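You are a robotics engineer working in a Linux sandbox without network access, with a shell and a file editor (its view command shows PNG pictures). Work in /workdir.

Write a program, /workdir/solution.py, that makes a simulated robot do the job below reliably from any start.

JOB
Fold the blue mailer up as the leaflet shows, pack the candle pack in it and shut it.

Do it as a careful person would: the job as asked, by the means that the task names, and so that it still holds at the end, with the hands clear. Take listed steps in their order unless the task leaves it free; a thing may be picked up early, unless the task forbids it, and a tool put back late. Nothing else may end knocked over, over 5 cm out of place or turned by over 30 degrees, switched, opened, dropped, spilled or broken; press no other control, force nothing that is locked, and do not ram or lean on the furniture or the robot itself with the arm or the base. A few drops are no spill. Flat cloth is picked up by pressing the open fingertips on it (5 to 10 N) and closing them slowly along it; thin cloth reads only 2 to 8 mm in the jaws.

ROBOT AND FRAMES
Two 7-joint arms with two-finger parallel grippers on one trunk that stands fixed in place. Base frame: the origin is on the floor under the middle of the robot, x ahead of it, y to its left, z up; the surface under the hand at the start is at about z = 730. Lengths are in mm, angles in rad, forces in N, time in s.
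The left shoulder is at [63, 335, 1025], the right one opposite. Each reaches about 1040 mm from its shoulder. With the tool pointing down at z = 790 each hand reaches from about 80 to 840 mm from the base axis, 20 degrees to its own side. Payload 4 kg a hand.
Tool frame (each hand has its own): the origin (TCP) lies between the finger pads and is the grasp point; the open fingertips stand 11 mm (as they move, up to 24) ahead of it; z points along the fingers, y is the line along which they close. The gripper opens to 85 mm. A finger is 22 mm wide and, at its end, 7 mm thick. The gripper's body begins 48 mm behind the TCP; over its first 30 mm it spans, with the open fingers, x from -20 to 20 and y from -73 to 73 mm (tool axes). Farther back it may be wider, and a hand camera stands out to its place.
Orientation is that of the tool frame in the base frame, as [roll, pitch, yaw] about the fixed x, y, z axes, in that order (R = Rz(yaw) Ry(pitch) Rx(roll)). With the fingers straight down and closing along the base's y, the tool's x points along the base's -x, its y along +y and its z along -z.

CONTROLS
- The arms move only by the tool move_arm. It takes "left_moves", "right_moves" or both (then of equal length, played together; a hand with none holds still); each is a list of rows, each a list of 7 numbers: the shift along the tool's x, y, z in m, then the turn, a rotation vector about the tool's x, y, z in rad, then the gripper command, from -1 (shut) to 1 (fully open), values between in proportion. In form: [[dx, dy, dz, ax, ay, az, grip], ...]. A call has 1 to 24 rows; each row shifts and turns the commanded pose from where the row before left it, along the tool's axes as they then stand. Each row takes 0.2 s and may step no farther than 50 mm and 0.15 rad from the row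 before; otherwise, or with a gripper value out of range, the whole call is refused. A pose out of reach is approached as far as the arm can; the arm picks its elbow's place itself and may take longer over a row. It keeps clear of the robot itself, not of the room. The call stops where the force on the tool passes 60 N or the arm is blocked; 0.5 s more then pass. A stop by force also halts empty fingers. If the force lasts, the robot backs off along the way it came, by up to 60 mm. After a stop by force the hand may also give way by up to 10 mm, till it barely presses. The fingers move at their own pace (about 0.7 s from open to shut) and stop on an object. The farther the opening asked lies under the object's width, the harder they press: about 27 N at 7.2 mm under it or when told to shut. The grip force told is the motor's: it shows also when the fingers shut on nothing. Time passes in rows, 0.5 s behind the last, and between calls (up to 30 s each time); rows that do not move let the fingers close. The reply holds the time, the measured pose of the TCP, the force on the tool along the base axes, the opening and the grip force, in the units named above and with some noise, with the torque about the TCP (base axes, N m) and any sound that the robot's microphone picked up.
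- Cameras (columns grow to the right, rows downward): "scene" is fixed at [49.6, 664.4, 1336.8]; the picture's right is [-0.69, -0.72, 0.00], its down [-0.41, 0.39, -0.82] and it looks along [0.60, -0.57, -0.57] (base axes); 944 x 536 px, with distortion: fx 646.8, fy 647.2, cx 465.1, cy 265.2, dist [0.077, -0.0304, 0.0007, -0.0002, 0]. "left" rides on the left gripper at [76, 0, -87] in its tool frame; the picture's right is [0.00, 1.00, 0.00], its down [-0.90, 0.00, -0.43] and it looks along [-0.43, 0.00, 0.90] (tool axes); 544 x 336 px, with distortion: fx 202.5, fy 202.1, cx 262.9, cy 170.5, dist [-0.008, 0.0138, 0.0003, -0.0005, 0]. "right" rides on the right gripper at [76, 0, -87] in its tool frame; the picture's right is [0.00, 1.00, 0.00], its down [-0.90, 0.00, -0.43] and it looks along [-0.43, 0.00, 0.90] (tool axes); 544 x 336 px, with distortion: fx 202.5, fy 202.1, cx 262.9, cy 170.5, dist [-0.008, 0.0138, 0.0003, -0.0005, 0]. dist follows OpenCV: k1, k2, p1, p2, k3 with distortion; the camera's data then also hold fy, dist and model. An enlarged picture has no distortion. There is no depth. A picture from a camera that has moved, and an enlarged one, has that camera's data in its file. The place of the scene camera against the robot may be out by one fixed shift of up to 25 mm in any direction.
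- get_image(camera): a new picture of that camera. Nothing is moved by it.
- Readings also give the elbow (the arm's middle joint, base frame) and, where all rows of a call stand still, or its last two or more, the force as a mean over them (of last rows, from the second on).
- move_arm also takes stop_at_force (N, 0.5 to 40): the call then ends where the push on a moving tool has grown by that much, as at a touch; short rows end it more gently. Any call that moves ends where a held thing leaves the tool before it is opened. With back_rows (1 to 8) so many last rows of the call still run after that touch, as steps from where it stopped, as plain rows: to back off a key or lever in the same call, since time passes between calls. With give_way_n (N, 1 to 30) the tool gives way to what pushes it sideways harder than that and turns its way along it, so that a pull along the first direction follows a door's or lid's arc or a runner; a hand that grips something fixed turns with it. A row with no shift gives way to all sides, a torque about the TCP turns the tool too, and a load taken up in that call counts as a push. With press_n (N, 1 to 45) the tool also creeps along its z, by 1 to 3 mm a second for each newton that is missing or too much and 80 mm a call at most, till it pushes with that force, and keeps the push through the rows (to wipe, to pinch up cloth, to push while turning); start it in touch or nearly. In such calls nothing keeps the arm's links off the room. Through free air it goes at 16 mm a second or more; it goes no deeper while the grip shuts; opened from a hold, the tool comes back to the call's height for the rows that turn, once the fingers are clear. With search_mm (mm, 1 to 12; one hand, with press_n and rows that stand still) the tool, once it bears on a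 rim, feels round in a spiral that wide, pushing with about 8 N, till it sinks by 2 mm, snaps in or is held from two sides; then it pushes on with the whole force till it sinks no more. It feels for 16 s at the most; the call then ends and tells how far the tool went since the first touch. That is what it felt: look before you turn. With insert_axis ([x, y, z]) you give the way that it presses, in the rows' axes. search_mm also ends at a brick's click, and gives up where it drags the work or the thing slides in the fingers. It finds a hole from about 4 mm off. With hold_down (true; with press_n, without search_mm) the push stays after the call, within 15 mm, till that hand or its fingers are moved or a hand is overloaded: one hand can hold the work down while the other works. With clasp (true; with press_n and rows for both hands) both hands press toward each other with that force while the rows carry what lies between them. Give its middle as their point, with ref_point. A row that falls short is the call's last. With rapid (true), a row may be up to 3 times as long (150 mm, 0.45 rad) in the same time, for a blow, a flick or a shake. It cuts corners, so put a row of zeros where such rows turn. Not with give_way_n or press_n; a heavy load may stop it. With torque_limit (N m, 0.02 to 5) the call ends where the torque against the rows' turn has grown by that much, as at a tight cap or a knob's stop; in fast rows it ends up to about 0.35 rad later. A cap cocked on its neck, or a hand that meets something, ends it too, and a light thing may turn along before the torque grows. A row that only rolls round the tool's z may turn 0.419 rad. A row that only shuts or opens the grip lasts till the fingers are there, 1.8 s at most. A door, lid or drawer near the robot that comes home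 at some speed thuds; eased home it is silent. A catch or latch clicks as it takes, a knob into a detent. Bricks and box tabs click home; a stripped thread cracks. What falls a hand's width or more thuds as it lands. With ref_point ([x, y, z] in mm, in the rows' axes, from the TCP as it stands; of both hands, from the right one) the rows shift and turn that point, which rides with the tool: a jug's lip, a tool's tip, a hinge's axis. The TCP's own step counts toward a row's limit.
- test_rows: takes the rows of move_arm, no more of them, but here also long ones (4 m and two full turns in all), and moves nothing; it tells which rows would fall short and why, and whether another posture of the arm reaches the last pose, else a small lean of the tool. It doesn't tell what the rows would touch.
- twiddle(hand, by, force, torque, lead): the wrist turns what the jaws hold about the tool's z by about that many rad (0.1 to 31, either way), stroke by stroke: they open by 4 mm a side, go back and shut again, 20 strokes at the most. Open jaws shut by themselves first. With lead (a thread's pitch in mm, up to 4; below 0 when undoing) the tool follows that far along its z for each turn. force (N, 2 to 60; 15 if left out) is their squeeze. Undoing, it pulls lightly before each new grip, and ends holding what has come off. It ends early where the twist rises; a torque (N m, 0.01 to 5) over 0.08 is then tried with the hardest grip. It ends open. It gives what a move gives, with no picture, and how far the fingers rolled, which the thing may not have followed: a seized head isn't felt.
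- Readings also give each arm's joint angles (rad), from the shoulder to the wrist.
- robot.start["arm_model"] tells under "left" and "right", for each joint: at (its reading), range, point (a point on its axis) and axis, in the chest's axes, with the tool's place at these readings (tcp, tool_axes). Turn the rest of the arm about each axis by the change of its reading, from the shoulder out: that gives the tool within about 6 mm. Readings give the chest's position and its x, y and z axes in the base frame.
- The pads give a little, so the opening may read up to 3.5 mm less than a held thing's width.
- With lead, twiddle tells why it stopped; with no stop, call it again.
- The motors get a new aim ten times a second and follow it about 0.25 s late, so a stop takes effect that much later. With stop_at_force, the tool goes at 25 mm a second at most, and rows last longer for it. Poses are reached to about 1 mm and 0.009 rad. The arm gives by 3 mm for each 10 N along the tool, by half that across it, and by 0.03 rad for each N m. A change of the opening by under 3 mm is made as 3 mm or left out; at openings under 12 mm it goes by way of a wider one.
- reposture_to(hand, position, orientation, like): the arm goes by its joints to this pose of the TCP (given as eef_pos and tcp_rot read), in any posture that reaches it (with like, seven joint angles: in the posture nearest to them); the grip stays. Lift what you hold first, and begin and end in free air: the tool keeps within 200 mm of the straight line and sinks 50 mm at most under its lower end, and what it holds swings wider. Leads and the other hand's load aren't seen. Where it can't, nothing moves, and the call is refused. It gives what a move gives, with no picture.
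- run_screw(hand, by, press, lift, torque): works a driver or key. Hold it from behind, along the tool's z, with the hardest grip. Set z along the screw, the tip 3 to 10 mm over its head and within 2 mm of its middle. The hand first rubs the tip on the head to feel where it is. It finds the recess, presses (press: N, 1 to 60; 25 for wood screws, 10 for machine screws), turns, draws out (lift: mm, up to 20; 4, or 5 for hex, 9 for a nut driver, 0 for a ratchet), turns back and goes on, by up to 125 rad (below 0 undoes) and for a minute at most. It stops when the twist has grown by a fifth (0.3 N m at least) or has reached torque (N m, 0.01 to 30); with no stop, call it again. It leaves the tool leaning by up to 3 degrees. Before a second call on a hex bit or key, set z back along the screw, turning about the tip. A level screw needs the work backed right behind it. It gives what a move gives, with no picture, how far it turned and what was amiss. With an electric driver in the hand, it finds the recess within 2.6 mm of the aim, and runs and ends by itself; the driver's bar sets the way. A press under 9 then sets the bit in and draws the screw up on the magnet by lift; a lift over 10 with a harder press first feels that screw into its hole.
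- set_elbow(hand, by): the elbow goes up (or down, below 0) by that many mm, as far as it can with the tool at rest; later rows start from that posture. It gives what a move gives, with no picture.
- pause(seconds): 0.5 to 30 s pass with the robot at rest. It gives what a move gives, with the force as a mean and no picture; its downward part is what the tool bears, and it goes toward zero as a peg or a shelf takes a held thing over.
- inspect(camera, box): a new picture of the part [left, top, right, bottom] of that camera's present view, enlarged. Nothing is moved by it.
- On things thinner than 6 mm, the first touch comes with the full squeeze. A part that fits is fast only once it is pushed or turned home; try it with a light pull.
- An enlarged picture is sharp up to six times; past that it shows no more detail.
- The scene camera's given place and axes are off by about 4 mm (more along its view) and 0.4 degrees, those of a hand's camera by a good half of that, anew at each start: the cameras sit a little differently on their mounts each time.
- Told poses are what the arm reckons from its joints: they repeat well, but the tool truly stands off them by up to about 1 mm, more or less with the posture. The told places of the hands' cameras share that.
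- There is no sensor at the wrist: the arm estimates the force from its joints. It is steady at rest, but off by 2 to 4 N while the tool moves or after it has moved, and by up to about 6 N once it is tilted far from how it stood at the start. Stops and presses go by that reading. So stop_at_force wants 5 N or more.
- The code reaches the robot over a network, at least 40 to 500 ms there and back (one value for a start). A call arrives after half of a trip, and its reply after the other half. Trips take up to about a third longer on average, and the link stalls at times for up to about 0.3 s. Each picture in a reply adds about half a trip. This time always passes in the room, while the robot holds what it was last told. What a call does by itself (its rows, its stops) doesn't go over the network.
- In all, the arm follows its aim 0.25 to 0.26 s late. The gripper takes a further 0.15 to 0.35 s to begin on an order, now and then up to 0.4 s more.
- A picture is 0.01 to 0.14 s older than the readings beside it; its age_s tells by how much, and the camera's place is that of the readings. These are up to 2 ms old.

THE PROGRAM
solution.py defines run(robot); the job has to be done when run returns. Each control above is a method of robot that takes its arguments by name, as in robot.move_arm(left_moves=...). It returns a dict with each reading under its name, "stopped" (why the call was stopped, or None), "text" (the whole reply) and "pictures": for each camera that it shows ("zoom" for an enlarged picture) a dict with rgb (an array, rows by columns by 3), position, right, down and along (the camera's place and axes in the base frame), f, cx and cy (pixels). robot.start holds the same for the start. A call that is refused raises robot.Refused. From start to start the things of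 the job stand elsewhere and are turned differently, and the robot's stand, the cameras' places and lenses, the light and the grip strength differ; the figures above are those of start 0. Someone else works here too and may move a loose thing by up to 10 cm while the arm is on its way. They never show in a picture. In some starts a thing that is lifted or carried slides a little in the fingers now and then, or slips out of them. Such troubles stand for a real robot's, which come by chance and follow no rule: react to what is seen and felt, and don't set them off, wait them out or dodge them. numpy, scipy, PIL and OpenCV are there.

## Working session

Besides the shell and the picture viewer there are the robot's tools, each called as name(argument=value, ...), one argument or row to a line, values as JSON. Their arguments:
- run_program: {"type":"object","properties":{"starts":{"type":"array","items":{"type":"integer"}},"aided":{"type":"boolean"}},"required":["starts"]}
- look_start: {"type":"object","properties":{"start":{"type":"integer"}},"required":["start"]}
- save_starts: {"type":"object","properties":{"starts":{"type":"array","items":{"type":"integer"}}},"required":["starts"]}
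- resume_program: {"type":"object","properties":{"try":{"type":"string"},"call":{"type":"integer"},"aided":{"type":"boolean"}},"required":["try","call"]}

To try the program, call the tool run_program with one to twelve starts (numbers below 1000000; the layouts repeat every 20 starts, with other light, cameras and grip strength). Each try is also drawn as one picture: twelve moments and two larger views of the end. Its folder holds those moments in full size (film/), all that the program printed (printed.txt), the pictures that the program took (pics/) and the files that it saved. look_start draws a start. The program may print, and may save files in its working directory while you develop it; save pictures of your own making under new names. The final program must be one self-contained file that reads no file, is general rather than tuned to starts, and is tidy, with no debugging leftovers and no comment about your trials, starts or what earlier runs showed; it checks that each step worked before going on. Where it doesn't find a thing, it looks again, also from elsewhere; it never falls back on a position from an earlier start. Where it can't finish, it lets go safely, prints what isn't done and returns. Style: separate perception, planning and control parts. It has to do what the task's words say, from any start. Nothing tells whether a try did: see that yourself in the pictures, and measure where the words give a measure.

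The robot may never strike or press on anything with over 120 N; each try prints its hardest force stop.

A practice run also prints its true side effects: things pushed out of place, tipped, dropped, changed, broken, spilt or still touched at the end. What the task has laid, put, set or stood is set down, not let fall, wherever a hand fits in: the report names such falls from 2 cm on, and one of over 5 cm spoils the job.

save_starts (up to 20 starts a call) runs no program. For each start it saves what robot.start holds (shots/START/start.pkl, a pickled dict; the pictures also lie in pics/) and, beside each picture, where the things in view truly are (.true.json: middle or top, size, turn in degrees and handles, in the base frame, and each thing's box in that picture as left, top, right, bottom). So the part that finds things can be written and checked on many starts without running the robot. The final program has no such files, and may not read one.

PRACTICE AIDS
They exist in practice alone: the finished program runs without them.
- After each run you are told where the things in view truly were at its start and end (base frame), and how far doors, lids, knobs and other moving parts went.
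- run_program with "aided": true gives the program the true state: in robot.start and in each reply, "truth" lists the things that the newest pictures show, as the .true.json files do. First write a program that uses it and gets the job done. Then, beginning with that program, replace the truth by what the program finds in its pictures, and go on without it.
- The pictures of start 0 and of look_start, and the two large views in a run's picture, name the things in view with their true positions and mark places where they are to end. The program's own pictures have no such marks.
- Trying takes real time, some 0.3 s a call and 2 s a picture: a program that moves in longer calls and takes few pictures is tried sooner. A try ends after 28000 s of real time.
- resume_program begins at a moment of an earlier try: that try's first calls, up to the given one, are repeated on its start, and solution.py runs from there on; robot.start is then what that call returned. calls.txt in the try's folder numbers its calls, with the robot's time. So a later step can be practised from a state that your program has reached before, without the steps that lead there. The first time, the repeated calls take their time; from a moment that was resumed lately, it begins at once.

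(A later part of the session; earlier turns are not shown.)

View /tmp/ma.png

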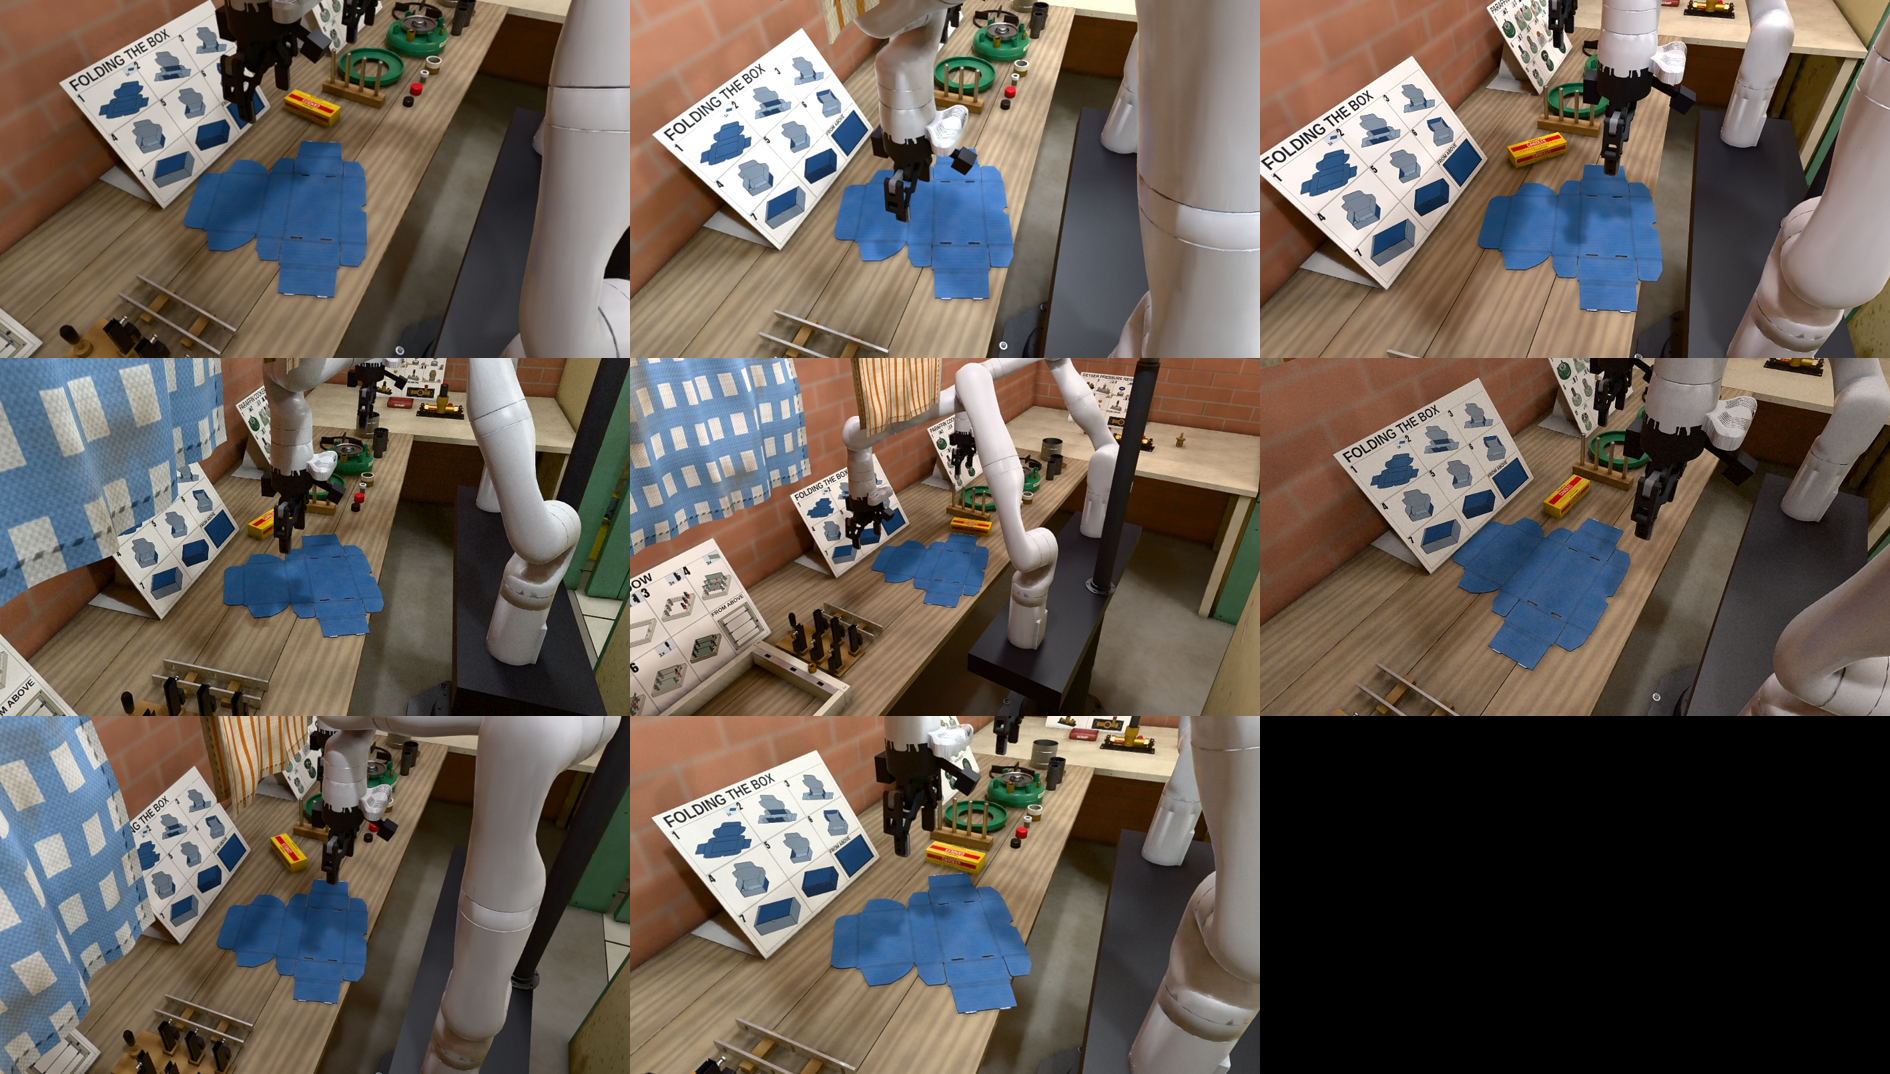

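View /tmp/mb.png

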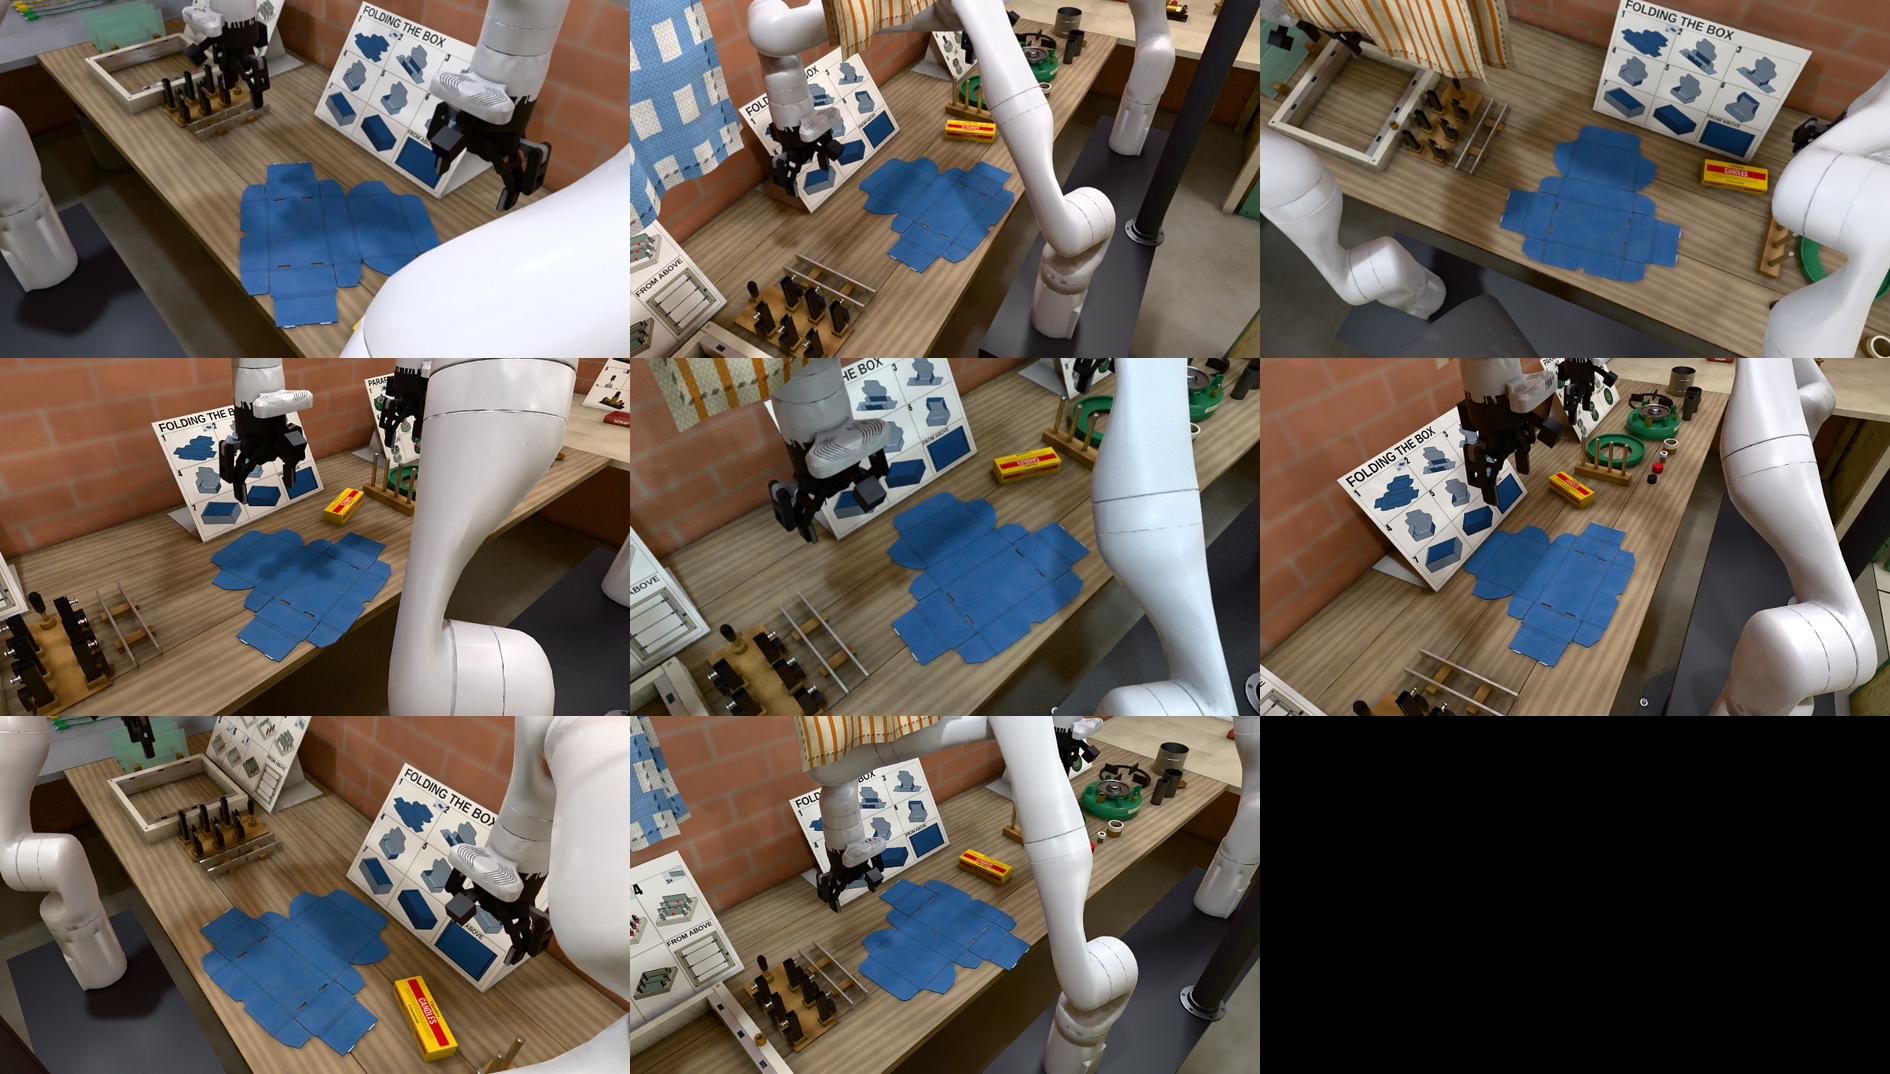

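run_program(
  starts=[0],
  aided=true,
)

```text
start 0: the program ran to its end; ended at 5 s after 12 calls; force stops 0; side effects: yard towel is still touched; picture: runs/002_start0/film.png
truly, at the start (base frame, mm): blue mailer middle [413.0, 125.0, 731.0], turned -102.0 degrees; candle pack middle [626.0, -89.0, 748.0], turned 69.0 degrees; blue mailer inside top [417.0, 124.0, 733.0], turned -102.0 degrees; cooker leg middle [510.0, -215.0, 798.0], turned -90.0 degrees; cooker leg middle [555.0, -215.0, 798.0], turned -90.0 degrees; cooker leg middle [600.0, -215.0, 798.0], turned -90.0 degrees; cooker leg middle [645.0, -215.0, 798.0], turned -90.0 degrees; blue mailer left back ear middle [519.0, 221.0, 731.0], turned to 0.0 degrees (shut 90.0, open 0.0); blue mailer left inner wall middle [453.0, 305.0, 731.0], turned to 0.0 degrees (shut 90.0, open 0.0); blue mailer left wall top middle [446.0, 275.0, 731.0], turned to 0.0 degrees (shut 90.0, open 0.0); blue mailer left lid wing middle [599.0, 190.0, 731.0], turned to 0.0 degrees (shut 90.0, open 0.0); blue mailer left outer wall middle [440.0, 245.0, 731.0], turned to -0.0 degrees (shut 90.0, open 0.0); wick knob middle [427.0, -255.0, 739.0], turned 90.0 degrees; link bar middle [562.0, 513.0, 748.0], turned -90.0 degrees; blue mailer right lid wing middle [554.0, -14.0, 731.0], turned to 0.0 degrees (shut 90.0, open 0.0); blue mailer left front ear middle [357.0, 257.0, 731.0], turned to -0.0 degrees (shut 90.0, open 0.0)
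truly, at the end (base frame, mm): blue mailer middle [413.0, 125.0, 731.0], turned -102.0 degrees; candle pack middle [626.0, -89.0, 748.0], turned 69.0 degrees; blue mailer inside top [417.0, 124.0, 733.0], turned -102.0 degrees; cooker leg middle [510.0, -215.0, 798.0], turned -90.0 degrees; cooker leg middle [555.0, -215.0, 798.0], turned -90.0 degrees; cooker leg middle [600.0, -215.0, 798.0], turned -90.0 degrees; cooker leg middle [645.0, -215.0, 798.0], turned -90.0 degrees; slat clip middle [472.0, 603.0, 781.0], turned -90.0 degrees; link bar middle [562.0, 513.0, 748.0], turned -90.0 degrees; slat clip middle [532.0, 603.0, 781.0], turned -90.0 degrees; wick knob middle [427.0, -255.0, 739.0], turned 90.0 degrees; link bar middle [562.0, 553.0, 748.0], turned -90.0 degrees; blue mailer left inner wall middle [453.0, 305.0, 731.0], turned to 0.0 degrees (shut 90.0, open 0.0); slat clip middle [592.0, 603.0, 781.0], turned -90.0 degrees; blue mailer right lid wing middle [554.0, -14.0, 731.0], turned to 0.0 degrees (shut 90.0, open 0.0); blue mailer right back ear middle [468.0, -8.0, 731.0], turned to 0.0 degrees (shut 90.0, open 0.0)
truly, parts that move: blue mailer left back ear turns from 90 (shut) to 0 (open) degrees: 0 at the start, 0 to 0 on the way, 0 at the end; blue mailer left inner wall turns from 90 (shut) to 0 (open) degrees: 0 at the start, 0 to 0 on the way, 0 at the end; blue mailer left wall top turns from 90 (shut) to 0 (open) degrees: 0 at the start, 0 to 0 on the way, 0 at the end; blue mailer left lid wing turns from 90 (shut) to 0 (open) degrees: 0 at the start, 0 to 0 on the way, 0 at the end; blue mailer left outer wall turns from 90 (shut) to 0 (open) degrees: -0 at the start, -0 to -0 on the way, -0 at the end; blue mailer right lid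 wing turns from 90 (shut) to 0 (open) degrees: 0 at the start, 0 to 0 on the way, 0 at the end; blue mailer left front ear turns from 90 (shut) to 0 (open) degrees: -0 at the start, -0 to -0 on the way, -0 at the end; blue mailer back wall turns from 90 (shut) to 0 (open) degrees: -0 at the start, -0 to -0 on the way, -0 at the end
[30.0, 30.0, 19.0], 'yaw': 90.0, 'tilt': 0, 'foot_top_z': [730.0, 749.0]}, {'name': 'link bar', 'centre': [562.0, 513.0, 748.0], 'size': [4.0, 216.0, 24.0], 'yaw': -90.0, 'tilt': 0, 'foot_top_z': [736.0, 760.0]}, {'name': 'blue mailer right lid wing', 'centre': [554.0, -14.0, 731.0], 'handles': [[562.0, -34.0, 731.0]], 'moves': 'turns', 'axis': [-0.98, 0.22, 0.0], 'pivot': [556.0, 6.0, 731.0], 'now': 0.0, 'shut_open': [90.0, 0.0]}, {'name': 'blue mailer left front ear', 'centre': [357.0, 257.0, 731.0], 'handles': [[366.0, 275.0, 731.0]], 'moves': 'turns', 'axis': [0.98, -0.22, 0.0], 'pivot': [350.0, 233.0, 731.0], 'now': -0.0, 'shut_open': [90.0, 0.0]}]
time: 1.4
left_eef_pos: [559.4, 230.7, 949.6]
left_tcp_rot: [-3.138, 0.499, -3.14]
left_ft_force: [2.7, 1.2, 1.8]
left_torque: [-0.34, 0.42, -0.01]
left_opening: 85.1
left_gripper_force: 0.1
left_joint angles: [1.07, 0.464, 1.105, 2.0, -0.782, 0.518, -2.648]
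left_elbow: [161.1, 165.1, 1398.0]
right_eef_pos: [518.8, -160.1, 1000.1]
right_tcp_rot: [3.14, 0.0, 3.14]
right_ft_force: [-0.6, -0.2, -0.2]
right_torque: [0.02, -0.1, 0.04]
right_opening: 85.1
right_gripper_force: 0.1
right_joint angles: [-0.066, 0.562, -0.709, 1.382, 0.363, 1.328, 2.487]
right_elbow: [279.9, -350.8, 1383.0]
left joints allow a turn about the tool's z of: [6.283, -0.698]
chest position: [0.1, 0.1, 1024.8]
chest axes: [[1.0, 0.0, 0.0], [0.0, 1.0, 0.0], [0.0, 0.0, 1.0]] dict_keys([])
1.51 times; it has an f, cx and cy of its own {'position': array([451.6, 230.5, 990.1]), 'right': array([ 4.0e-04,  1.0e+00, -3.1e-03]), 'down': array([0.5869, 0.0022, 0.8096]), 'along': array([ 0.8096, -0.0022, -0.5869]), 'f': 305.4, 'cx': 253.5, 'cy': 197.3, 'age_s': 0.03, 'rgb': (333, 544, 3)}
time: 3.5
left_eef_pos: [449.7, 448.6, 1000.8]
left_tcp_rot: [-3.141, 0.002, 3.136]
left_ft_force: [1.7, -1.8, 1.2]
left_torque: [0.34, 0.11, 0.02]
left_opening: 85.1
left_gripper_force: 0.0
left_joint angles: [0.518, 0.447, 1.189, 1.707, -0.433, 1.283, -2.374]
left_elbow: [226.9, 245.0, 1401.8]
right_eef_pos: [518.9, -160.2, 1000.3]
right_tcp_rot: [3.14, 0.0, 3.14]
right_ft_force: [-0.7, 0.5, 0.1]
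right_torque: [-0.09, -0.13, 0.05]
right_opening: 85.1
right_gripper_force: 0.1
right_joint angles: [-0.066, 0.562, -0.709, 1.384, 0.363, 1.326, 2.487]
right_elbow: [279.9, -350.8, 1383.0]
left joints allow a turn about the tool's z of: [5.934, -1.396]
chest position: [0.1, 0.1, 1024.8]
chest axes: [[1.0, 0.0001, 0.0], [-0.0001, 1.0, 0.0], [0.0, 0.0, 1.0]] dict_keys([])
```

```bash
cd /workdir; ls -R runs/002_start0; cat runs/002_start0/calls.txt
```

```text
runs/002_start0:
calls.txt
film
film.png
pics
printed.txt
solution.py

runs/002_start0/film:
00_0s.png
01_0s.png
02_0s.png
03_4s.png
04_4s.png
05_4s.png
06_4s.png
07_4s.png
08_4s.png
09_5s.png
10_5s.png
11_5s.png

runs/002_start0/pics:
000_left.json
000_left.png
000_right.json
000_right.png
000_scene.json
000_scene.png
002_left.json
002_left.png
003_zoom.json
003_zoom.png
005_scene.json
005_scene.png
006_zoom.json
006_zoom.png
007_zoom.json
007_zoom.png
008_zoom.json
008_zoom.png
009_zoom.json
009_zoom.png
010_zoom.json
010_zoom.png
011_zoom.json
011_zoom.png
012_zoom.json
012_zoom.png
1 1.4 s move_arm
2 1.5 s get_image
3 1.6 s inspect
4 3.5 s move_arm
5 3.6 s get_image
6 3.8 s inspect
7 3.9 s inspect
8 4.1 s inspect
9 4.2 s inspect
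10 4.4 s inspect
11 4.5 s inspect
12 4.7 s inspect
```

View /workdir/runs/002_start0/film.png

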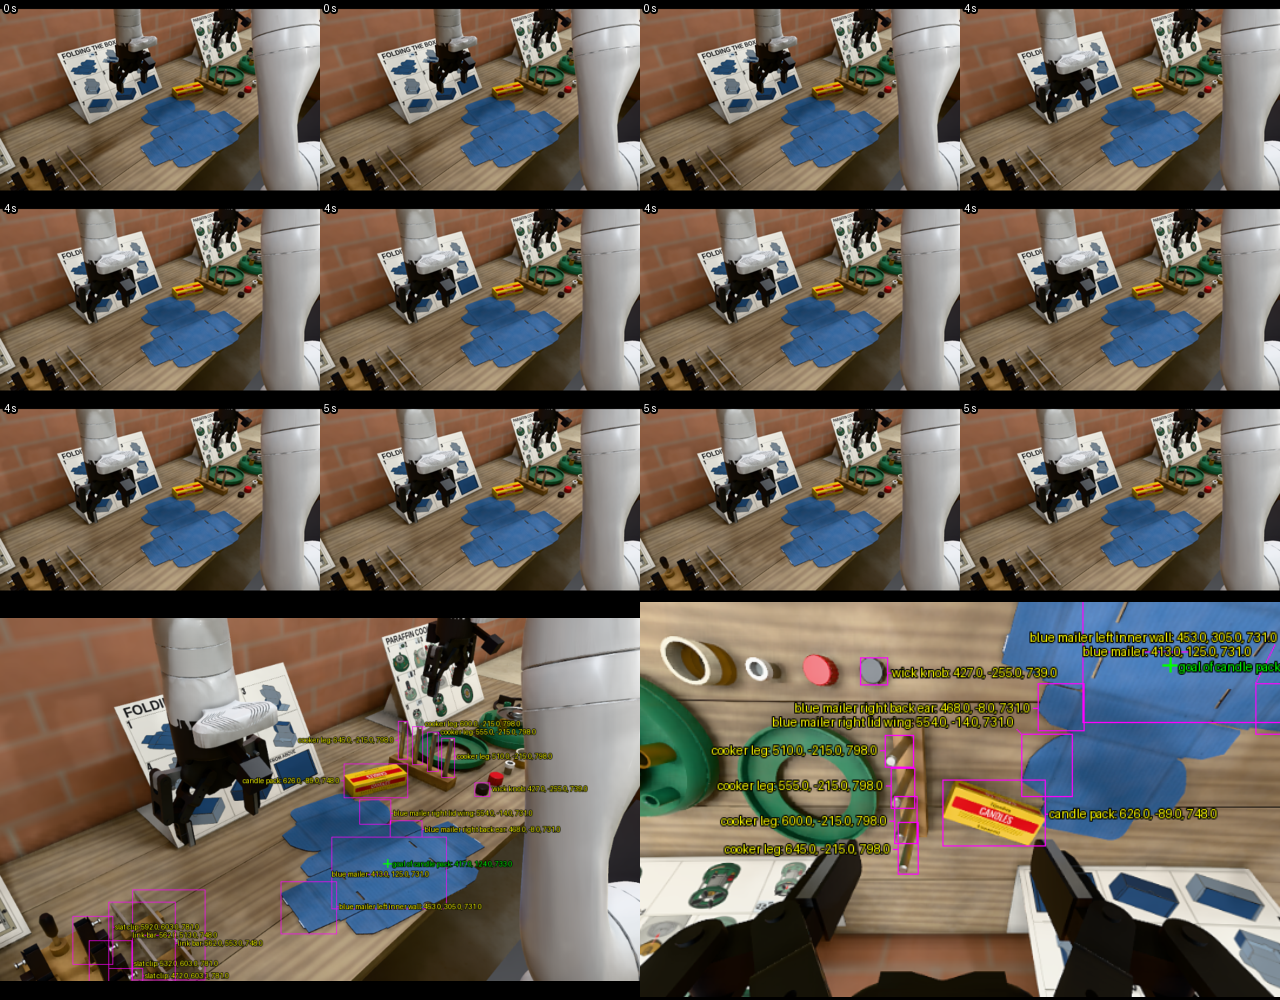

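```bash
cd /workdir; cat > solution.py <<'E'
import numpy as np
from scipy.spatial.transform import Rotation as Ro
from PIL import Image
def run(robot):
    s=robot.start
    def pose(r,h): return np.array(r[h+'_eef_pos']),Ro.from_euler('xyz',r[h+'_tcp_rot']).as_matrix()
    r=s
    def go(h,p,R,g=1):
        nonlocal r
        p0,R0=pose(r,h)
        w=Ro.from_matrix(R0.T@R).as_rotvec()
        n=int(max(np.linalg.norm(p-p0)/45,np.linalg.norm(w)/0.14))+1
        rows=[];Rc=R0
        for i in range(n):
            rows.append(list(Rc.T@(p-p0)/n/1000)+list(w/n)+[g]); Rc=Rc@Ro.from_rotvec(w/n).as_matrix()
        r=robot.move_arm(**{h+'_moves':rows})
    D=np.diag([-1.,1,-1])
    a=robot.inspect(camera='scene',box=[40,40,380,350])
    a=robot.inspect(camera='scene',box=[130,70,310,180])
    a=robot.inspect(camera='scene',box=[100,140,330,270])
    a=robot.inspect(camera='scene',box=[330,220,680,460])
    a=robot.inspect(camera='scene',box=[500,340,660,455])
    a=robot.inspect(camera='scene',box=[340,255,500,400])
    go('left',np.array([470,143,1000.]),Ro.from_euler('y',0.44).as_matrix()@D)
    a=robot.get_image(camera='left')
    a=robot.inspect(camera='left',box=[130,0,400,170])
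    a=robot.inspect(camera='left',box=[130,120,400,290])
    go('left',np.array([470,143,900.]),Ro.from_euler('y',0.44).as_matrix()@D)
    a=robot.get_image(camera='left')
E
```

```text
(no output)
```

run_program(
  starts=[11],
  aided=true,
)

```text
start 11: the program ran to its end; ended at 6 s after 12 calls; force stops 0; side effects: none; picture: runs/003_start11/film.png
truly, at the start (base frame, mm): blue mailer middle [432.0, 143.0, 731.0], turned -58.0 degrees; candle pack middle [549.0, -100.0, 748.0], turned -3.0 degrees; blue mailer inside top [436.0, 145.0, 733.0], turned -58.0 degrees; blue mailer left back ear middle [440.0, 286.0, 731.0], turned to 0.0 degrees (shut 90.0, open 0.0); cooker leg middle [510.0, -215.0, 798.0], turned -90.0 degrees; blue mailer back wall middle [504.0, 187.0, 731.0], turned to -0.0 degrees (shut 90.0, open 0.0); blue mailer left lid wing middle [519.0, 320.0, 731.0], turned to 0.0 degrees (shut 90.0, open 0.0); blue mailer lid middle [573.0, 231.0, 731.0], turned to -0.0 degrees (shut 90.0, open 0.0); blue mailer left outer wall middle [367.0, 247.0, 731.0], turned to -0.0 degrees (shut 90.0, open 0.0); cooker leg middle [555.0, -215.0, 798.0], turned -90.0 degrees; blue mailer left wall top middle [350.0, 274.0, 731.0], turned to 0.0 degrees (shut 90.0, open 0.0); blue mailer left inner wall middle [334.0, 299.0, 731.0], turned to 0.0 degrees (shut 90.0, open 0.0); cooker leg middle [600.0, -215.0, 798.0], turned -90.0 degrees; blue mailer tuck flap middle [640.0, 272.0, 731.0], turned to -0.0 degrees (shut 90.0, open 0.0); blue mailer left front ear middle [300.0, 198.0, 731.0], turned to -0.0 degrees (shut 90.0, open 0.0); blue mailer right lid wing middle [630.0, 143.0, 731.0], turned to 0.0 degrees (shut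 90.0, open 0.0)
truly, at the end (base frame, mm): blue mailer middle [432.0, 143.0, 731.0], turned -58.0 degrees; candle pack middle [549.0, -100.0, 748.0], turned -3.0 degrees; blue mailer inside top [436.0, 145.0, 733.0], turned -58.0 degrees; blue mailer back wall middle [504.0, 187.0, 731.0], turned to -0.0 degrees (shut 90.0, open 0.0); blue mailer right outer wall middle [497.0, 38.0, 731.0], turned to -0.0 degrees (shut 90.0, open 0.0); blue mailer right back ear middle [564.0, 87.0, 731.0], turned to 0.0 degrees (shut 90.0, open 0.0); blue mailer front wall middle [361.0, 98.0, 731.0], turned to 0.0 degrees (shut 90.0, open 0.0); blue mailer lid middle [573.0, 231.0, 731.0], turned to -0.0 degrees (shut 90.0, open 0.0); blue mailer right wall top middle [514.0, 12.0, 731.0], turned to 0.0 degrees (shut 90.0, open 0.0); blue mailer left back ear middle [440.0, 286.0, 731.0], turned to 0.0 degrees (shut 90.0, open 0.0); blue mailer left outer wall middle [367.0, 247.0, 731.0], turned to -0.0 degrees (shut 90.0, open 0.0); blue mailer right front ear middle [424.0, -1.0, 731.0], turned to -0.0 degrees (shut 90.0, open 0.0); blue mailer right lid wing middle [630.0, 143.0, 731.0], turned to 0.0 degrees (shut 90.0, open 0.0); blue mailer right inner wall middle [530.0, -14.0, 731.0], turned to 0.0 degrees (shut 90.0, open 0.0); blue mailer left wall top middle [350.0, 274.0, 731.0], turned to 0.0 degrees (shut 90.0, open 0.0); blue mailer left front ear middle [300.0, 198.0, 731.0], turned to -0.0 degrees (shut 90.0, open 0.0)
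truly, parts that move: blue mailer left back ear turns from 90 (shut) to 0 (open) degrees: 0 at the start, 0 to 0 on the way, 0 at the end; blue mailer back wall turns from 90 (shut) to 0 (open) degrees: -0 at the start, -0 to -0 on the way, -0 at the end; blue mailer left lid wing turns from 90 (shut) to 0 (open) degrees: 0 at the start, 0 to 0 on the way, 0 at the end; blue mailer lid turns from 90 (shut) to 0 (open) degrees: -0 at the start, -0 to -0 on the way, -0 at the end; blue mailer left outer wall turns from 90 (shut) to 0 (open) degrees: -0 at the start, -0 to -0 on the way, -0 at the end; blue mailer left wall top turns from 90 (shut) to 0 (open) degrees: 0 at the start, 0 to 0 on the way, 0 at the end; blue mailer left inner wall turns from 90 (shut) to 0 (open) degrees: 0 at the start, 0 to 0 on the way, 0 at the end; blue mailer tuck flap turns from 90 (shut) to 0 (open) degrees: -0 at the start, -0 to -0 on the way, -0 at the end
```

```bash
cd /workdir; ls runs/003_start11/pics
```

```text
000_left.json
000_left.png
000_right.json
000_right.png
000_scene.json
000_scene.png
001_zoom.json
001_zoom.png
002_zoom.json
002_zoom.png
003_zoom.json
003_zoom.png
004_zoom.json
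004_zoom.png
005_zoom.json
005_zoom.png
006_zoom.json
006_zoom.png
008_left.json
008_left.png
009_zoom.json
009_zoom.png
010_zoom.json
010_zoom.png
013_left.json
013_left.png
```

View /workdir/runs/003_start11/pics/001_zoom.png

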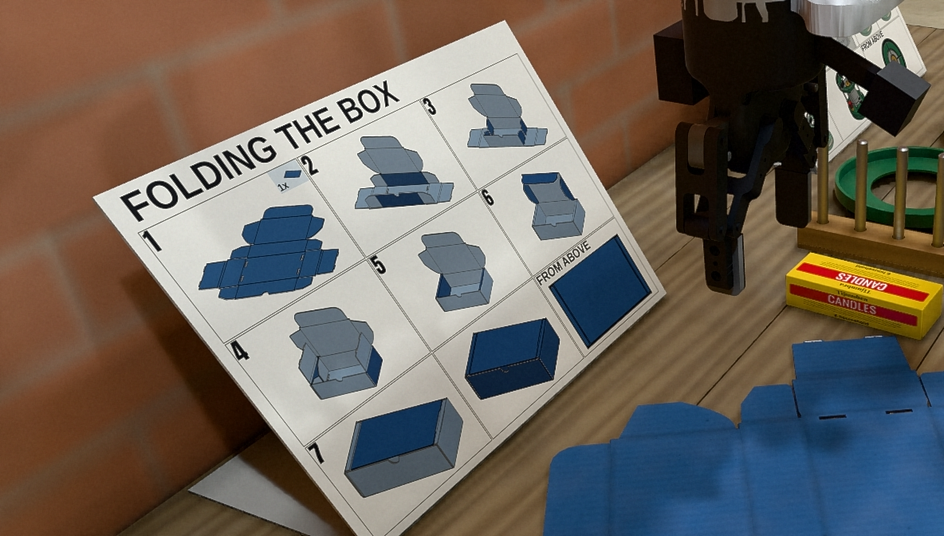

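View /workdir/runs/003_start11/pics/002_zoom.png

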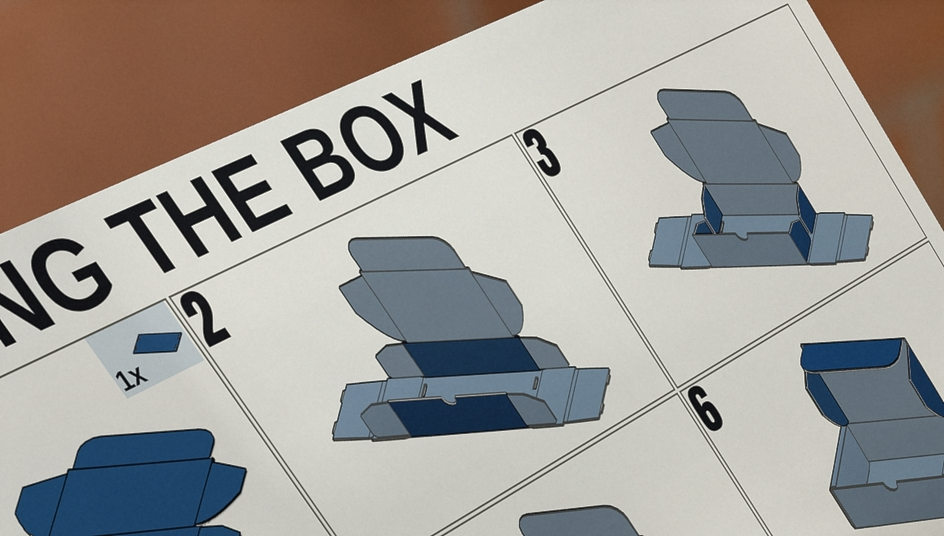

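View /workdir/runs/003_start11/pics/003_zoom.png

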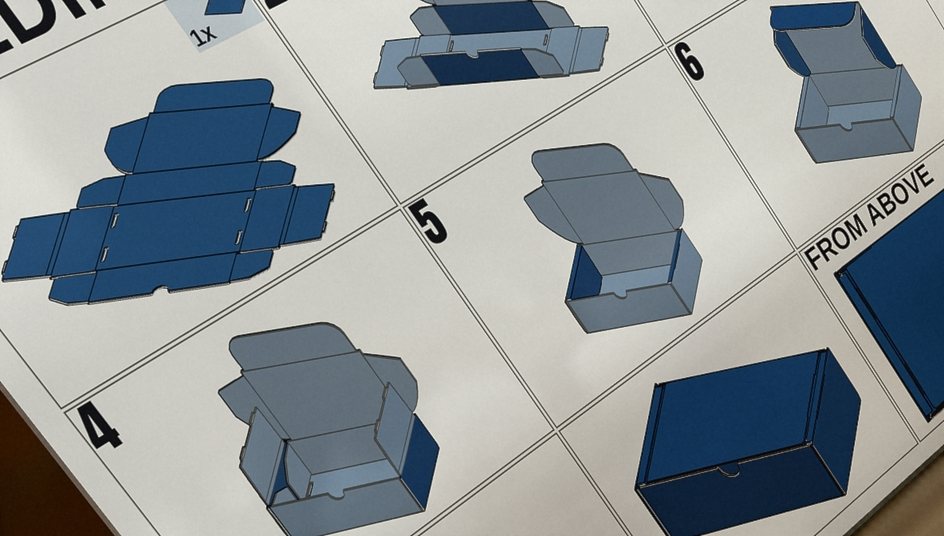

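View /workdir/runs/003_start11/pics/004_zoom.png

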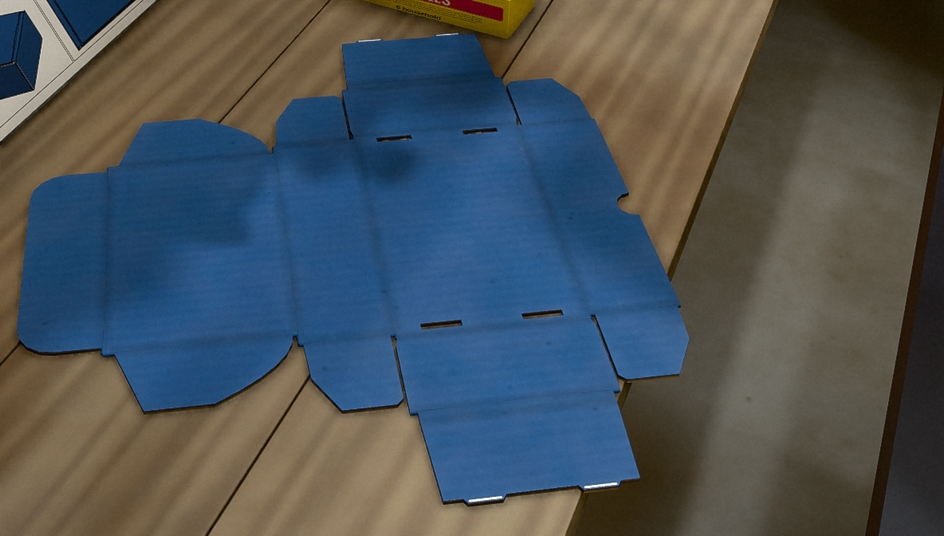

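View /workdir/runs/003_start11/pics/005_zoom.png

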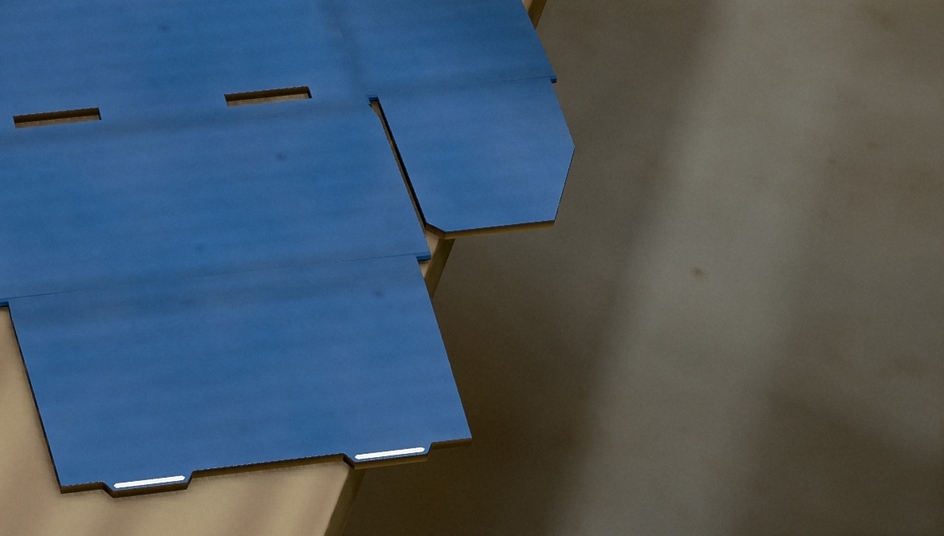

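```bash
cd /workdir; cat > /tmp/geo.py <<'E'
import json,numpy as np,collections
acc=collections.defaultdict(lambda:collections.defaultdict(list))
for s in range(20):
    seen={}
    for c in ['scene','left','right']:
        d=json.load(open(f'shots/{s}/pics/000_{c}.true.json'))
        for t in d['things']:
            seen.setdefault(t['name'],t)
    m=seen['blue mailer'];a=np.radians(m['yaw']);R=np.array([[np.cos(a),-np.sin(a),0],[np.sin(a),np.cos(a),0],[0,0,1]]);c=np.array(m['centre']);c[2]=730
    for k,t in seen.items():
        if 'mailer ' in k:
            for f in ['centre','pivot','top']:
                if f in t: acc[k][f].append(R.T@(np.array(t[f])-c))
            if 'handles' in t: acc[k]['h'].append(R.T@(np.array(t['handles'][0])-c))
            if 'axis' in t: acc[k]['axis'].append(R.T@np.array(t['axis']))
for k in sorted(acc):
    print(k,len(acc[k]['centre']),{f:np.round(np.mean(v,0),1).tolist() for f,v in acc[k].items() if v})
E
python3 /tmp/geo.py
cat > /tmp/rect.py <<'E'
import json,numpy as np,cv2,sys
from PIL import Image
def proj(cam,P):
    d=P-np.array(cam['position']);x=d@np.array(cam['right']);y=d@np.array(cam['down']);z=d@np.array(cam['along'])
    x=x/z;y=y/z
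    if 'dist' in cam:
        k1,k2,p1,p2,k3=cam['dist'];r2=x*x+y*y;f=1+k1*r2+k2*r2*r2
        x,y=x*f+2*p1*x*y+p2*(r2+2*x*x),y*f+p1*(r2+2*y*y)+2*p2*x*y
    return np.stack([cam['f']*x+cam['cx'],cam.get('fy',cam['f'])*y+cam['cy']],-1)
def rect(path,c,yaw,z=733,s=3,box=(-230,230,-130,290)):
    cam=json.load(open(path+'.json'));im=np.array(Image.open(path+'.png').convert('RGB'))
    X,Y=np.meshgrid(np.arange(box[0],box[1],1/s),np.arange(box[3],box[2],-1/s))
    a=np.radians(yaw);P=np.stack([c[0]+X*np.cos(a)-Y*np.sin(a),c[1]+X*np.sin(a)+Y*np.cos(a),X*0+z],-1)
    uv=proj(cam,P).astype(np.float32)
    o=cv2.remap(im,uv[...,0],uv[...,1],cv2.INTER_CUBIC)
    for x in range(-200,201,50):
        cv2.line(o,(int((x-box[0])*s),0),(int((x-box[0])*s),15),(255,255,0));cv2.putText(o,str(x),(int((x-box[0])*s),30),0,.5,(255,255,0))
    for y in range(-100,281,50):
        cv2.line(o,(0,int((box[3]-y)*s)),(15,int((box[3]-y)*s)),(255,255,0));cv2.putText(o,str(y),(18,int((box[3]-y)*s)),0,.5,(255,255,0))
    return o
if __name__=='__main__':
    Image.fromarray(rect('runs/003_start11/pics/004_zoom',(432,143),-58)).save('/tmp/r1.png')
    Image.fromarray(rect('runs/003_start11/pics/013_left',(432,143),-58)).save('/tmp/r2.png')
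E
python3 /tmp/rect.py
```

```text
blue mailer back wall 11 {'centre': [0.1, 84.2, 1.0], 'pivot': [0.1, 56.4, 1.0], 'axis': [1.0, -0.0, 0.0]}
blue mailer front wall 4 {'centre': [0.1, -83.8, 1.0], 'pivot': [0.3, -56.8, 1.0], 'axis': [-1.0, 0.0, 0.0]}
blue mailer inside 0 {'top': [0.1, 4.0, 3.0]}
blue mailer left back ear 15 {'centre': [-116.9, 82.9, 1.0], 'pivot': [-92.0, 84.9, 1.0], 'h': [-136.4, 79.1, 1.0], 'axis': [0.0, 1.0, 0.0]}
blue mailer left front ear 9 {'centre': [-117.2, -82.6, 1.0], 'pivot': [-92.2, -84.9, 1.0], 'h': [-136.7, -78.6, 1.0], 'axis': [0.0, 1.0, 0.0]}
blue mailer left inner wall 11 {'centre': [-184.5, 0.3, 1.0], 'pivot': [-157.4, 0.3, 1.0], 'h': [-203.9, 0.3, 1.0], 'axis': [0.0, 1.0, 0.0]}
blue mailer left lid wing 11 {'centre': [-103.9, 167.8, 1.0], 'pivot': [-83.9, 165.0, 1.0], 'h': [-122.0, 180.1, 1.0], 'axis': [0.0, 1.0, 0.0]}
blue mailer left outer wall 13 {'centre': [-123.3, 0.2, 1.0], 'pivot': [-95.7, 0.0, 1.0], 'axis': [0.0, 1.0, 0.0]}
blue mailer left wall top 13 {'centre': [-154.1, 0.2, 1.0], 'pivot': [-150.7, 0.2, 1.0], 'axis': [0.0, 1.0, 0.0]}
blue mailer lid 7 {'centre': [0.2, 166.5, 1.0], 'pivot': [0.1, 111.6, 1.0], 'axis': [1.0, -0.0, 0.0]}
blue mailer right back ear 5 {'centre': [117.8, 82.7, 1.0], 'pivot': [92.7, 84.6, 1.0], 'h': [137.3, 78.5, 1.0], 'axis': [-0.0, -1.0, 0.0]}
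blue mailer right front ear 3 {'centre': [117.5, -82.3, 1.0], 'pivot': [92.7, -84.6, 1.0], 'h': [136.8, -78.5, 1.0], 'axis': [0.0, -1.0, 0.0]}
blue mailer right inner wall 9 {'centre': [184.8, -0.3, 1.0], 'pivot': [157.9, -0.2, 1.0], 'h': [204.1, -0.5, 1.0], 'axis': [-0.0, -1.0, 0.0]}
blue mailer right lid wing 6 {'centre': [105.3, 167.4, 1.0], 'pivot': [85.4, 164.6, 1.0], 'h': [123.3, 179.3, 1.0], 'axis': [-0.0, -1.0, 0.0]}
blue mailer right outer wall 3 {'centre': [123.7, 0.2, 1.0], 'pivot': [95.6, 0.2, 1.0], 'axis': [0.0, -1.0, 0.0]}
blue mailer right wall top 6 {'centre': [154.7, -0.1, 1.0], 'pivot': [151.0, 0.1, 1.0], 'axis': [-0.0, -1.0, 0.0]}
blue mailer tuck flap 4 {'centre': [0.9, 245.1, 1.0], 'pivot': [1.0, 221.1, 1.0], 'h': [1.2, 261.4, 1.0], 'axis': [1.0, -0.0, 0.0]}
```

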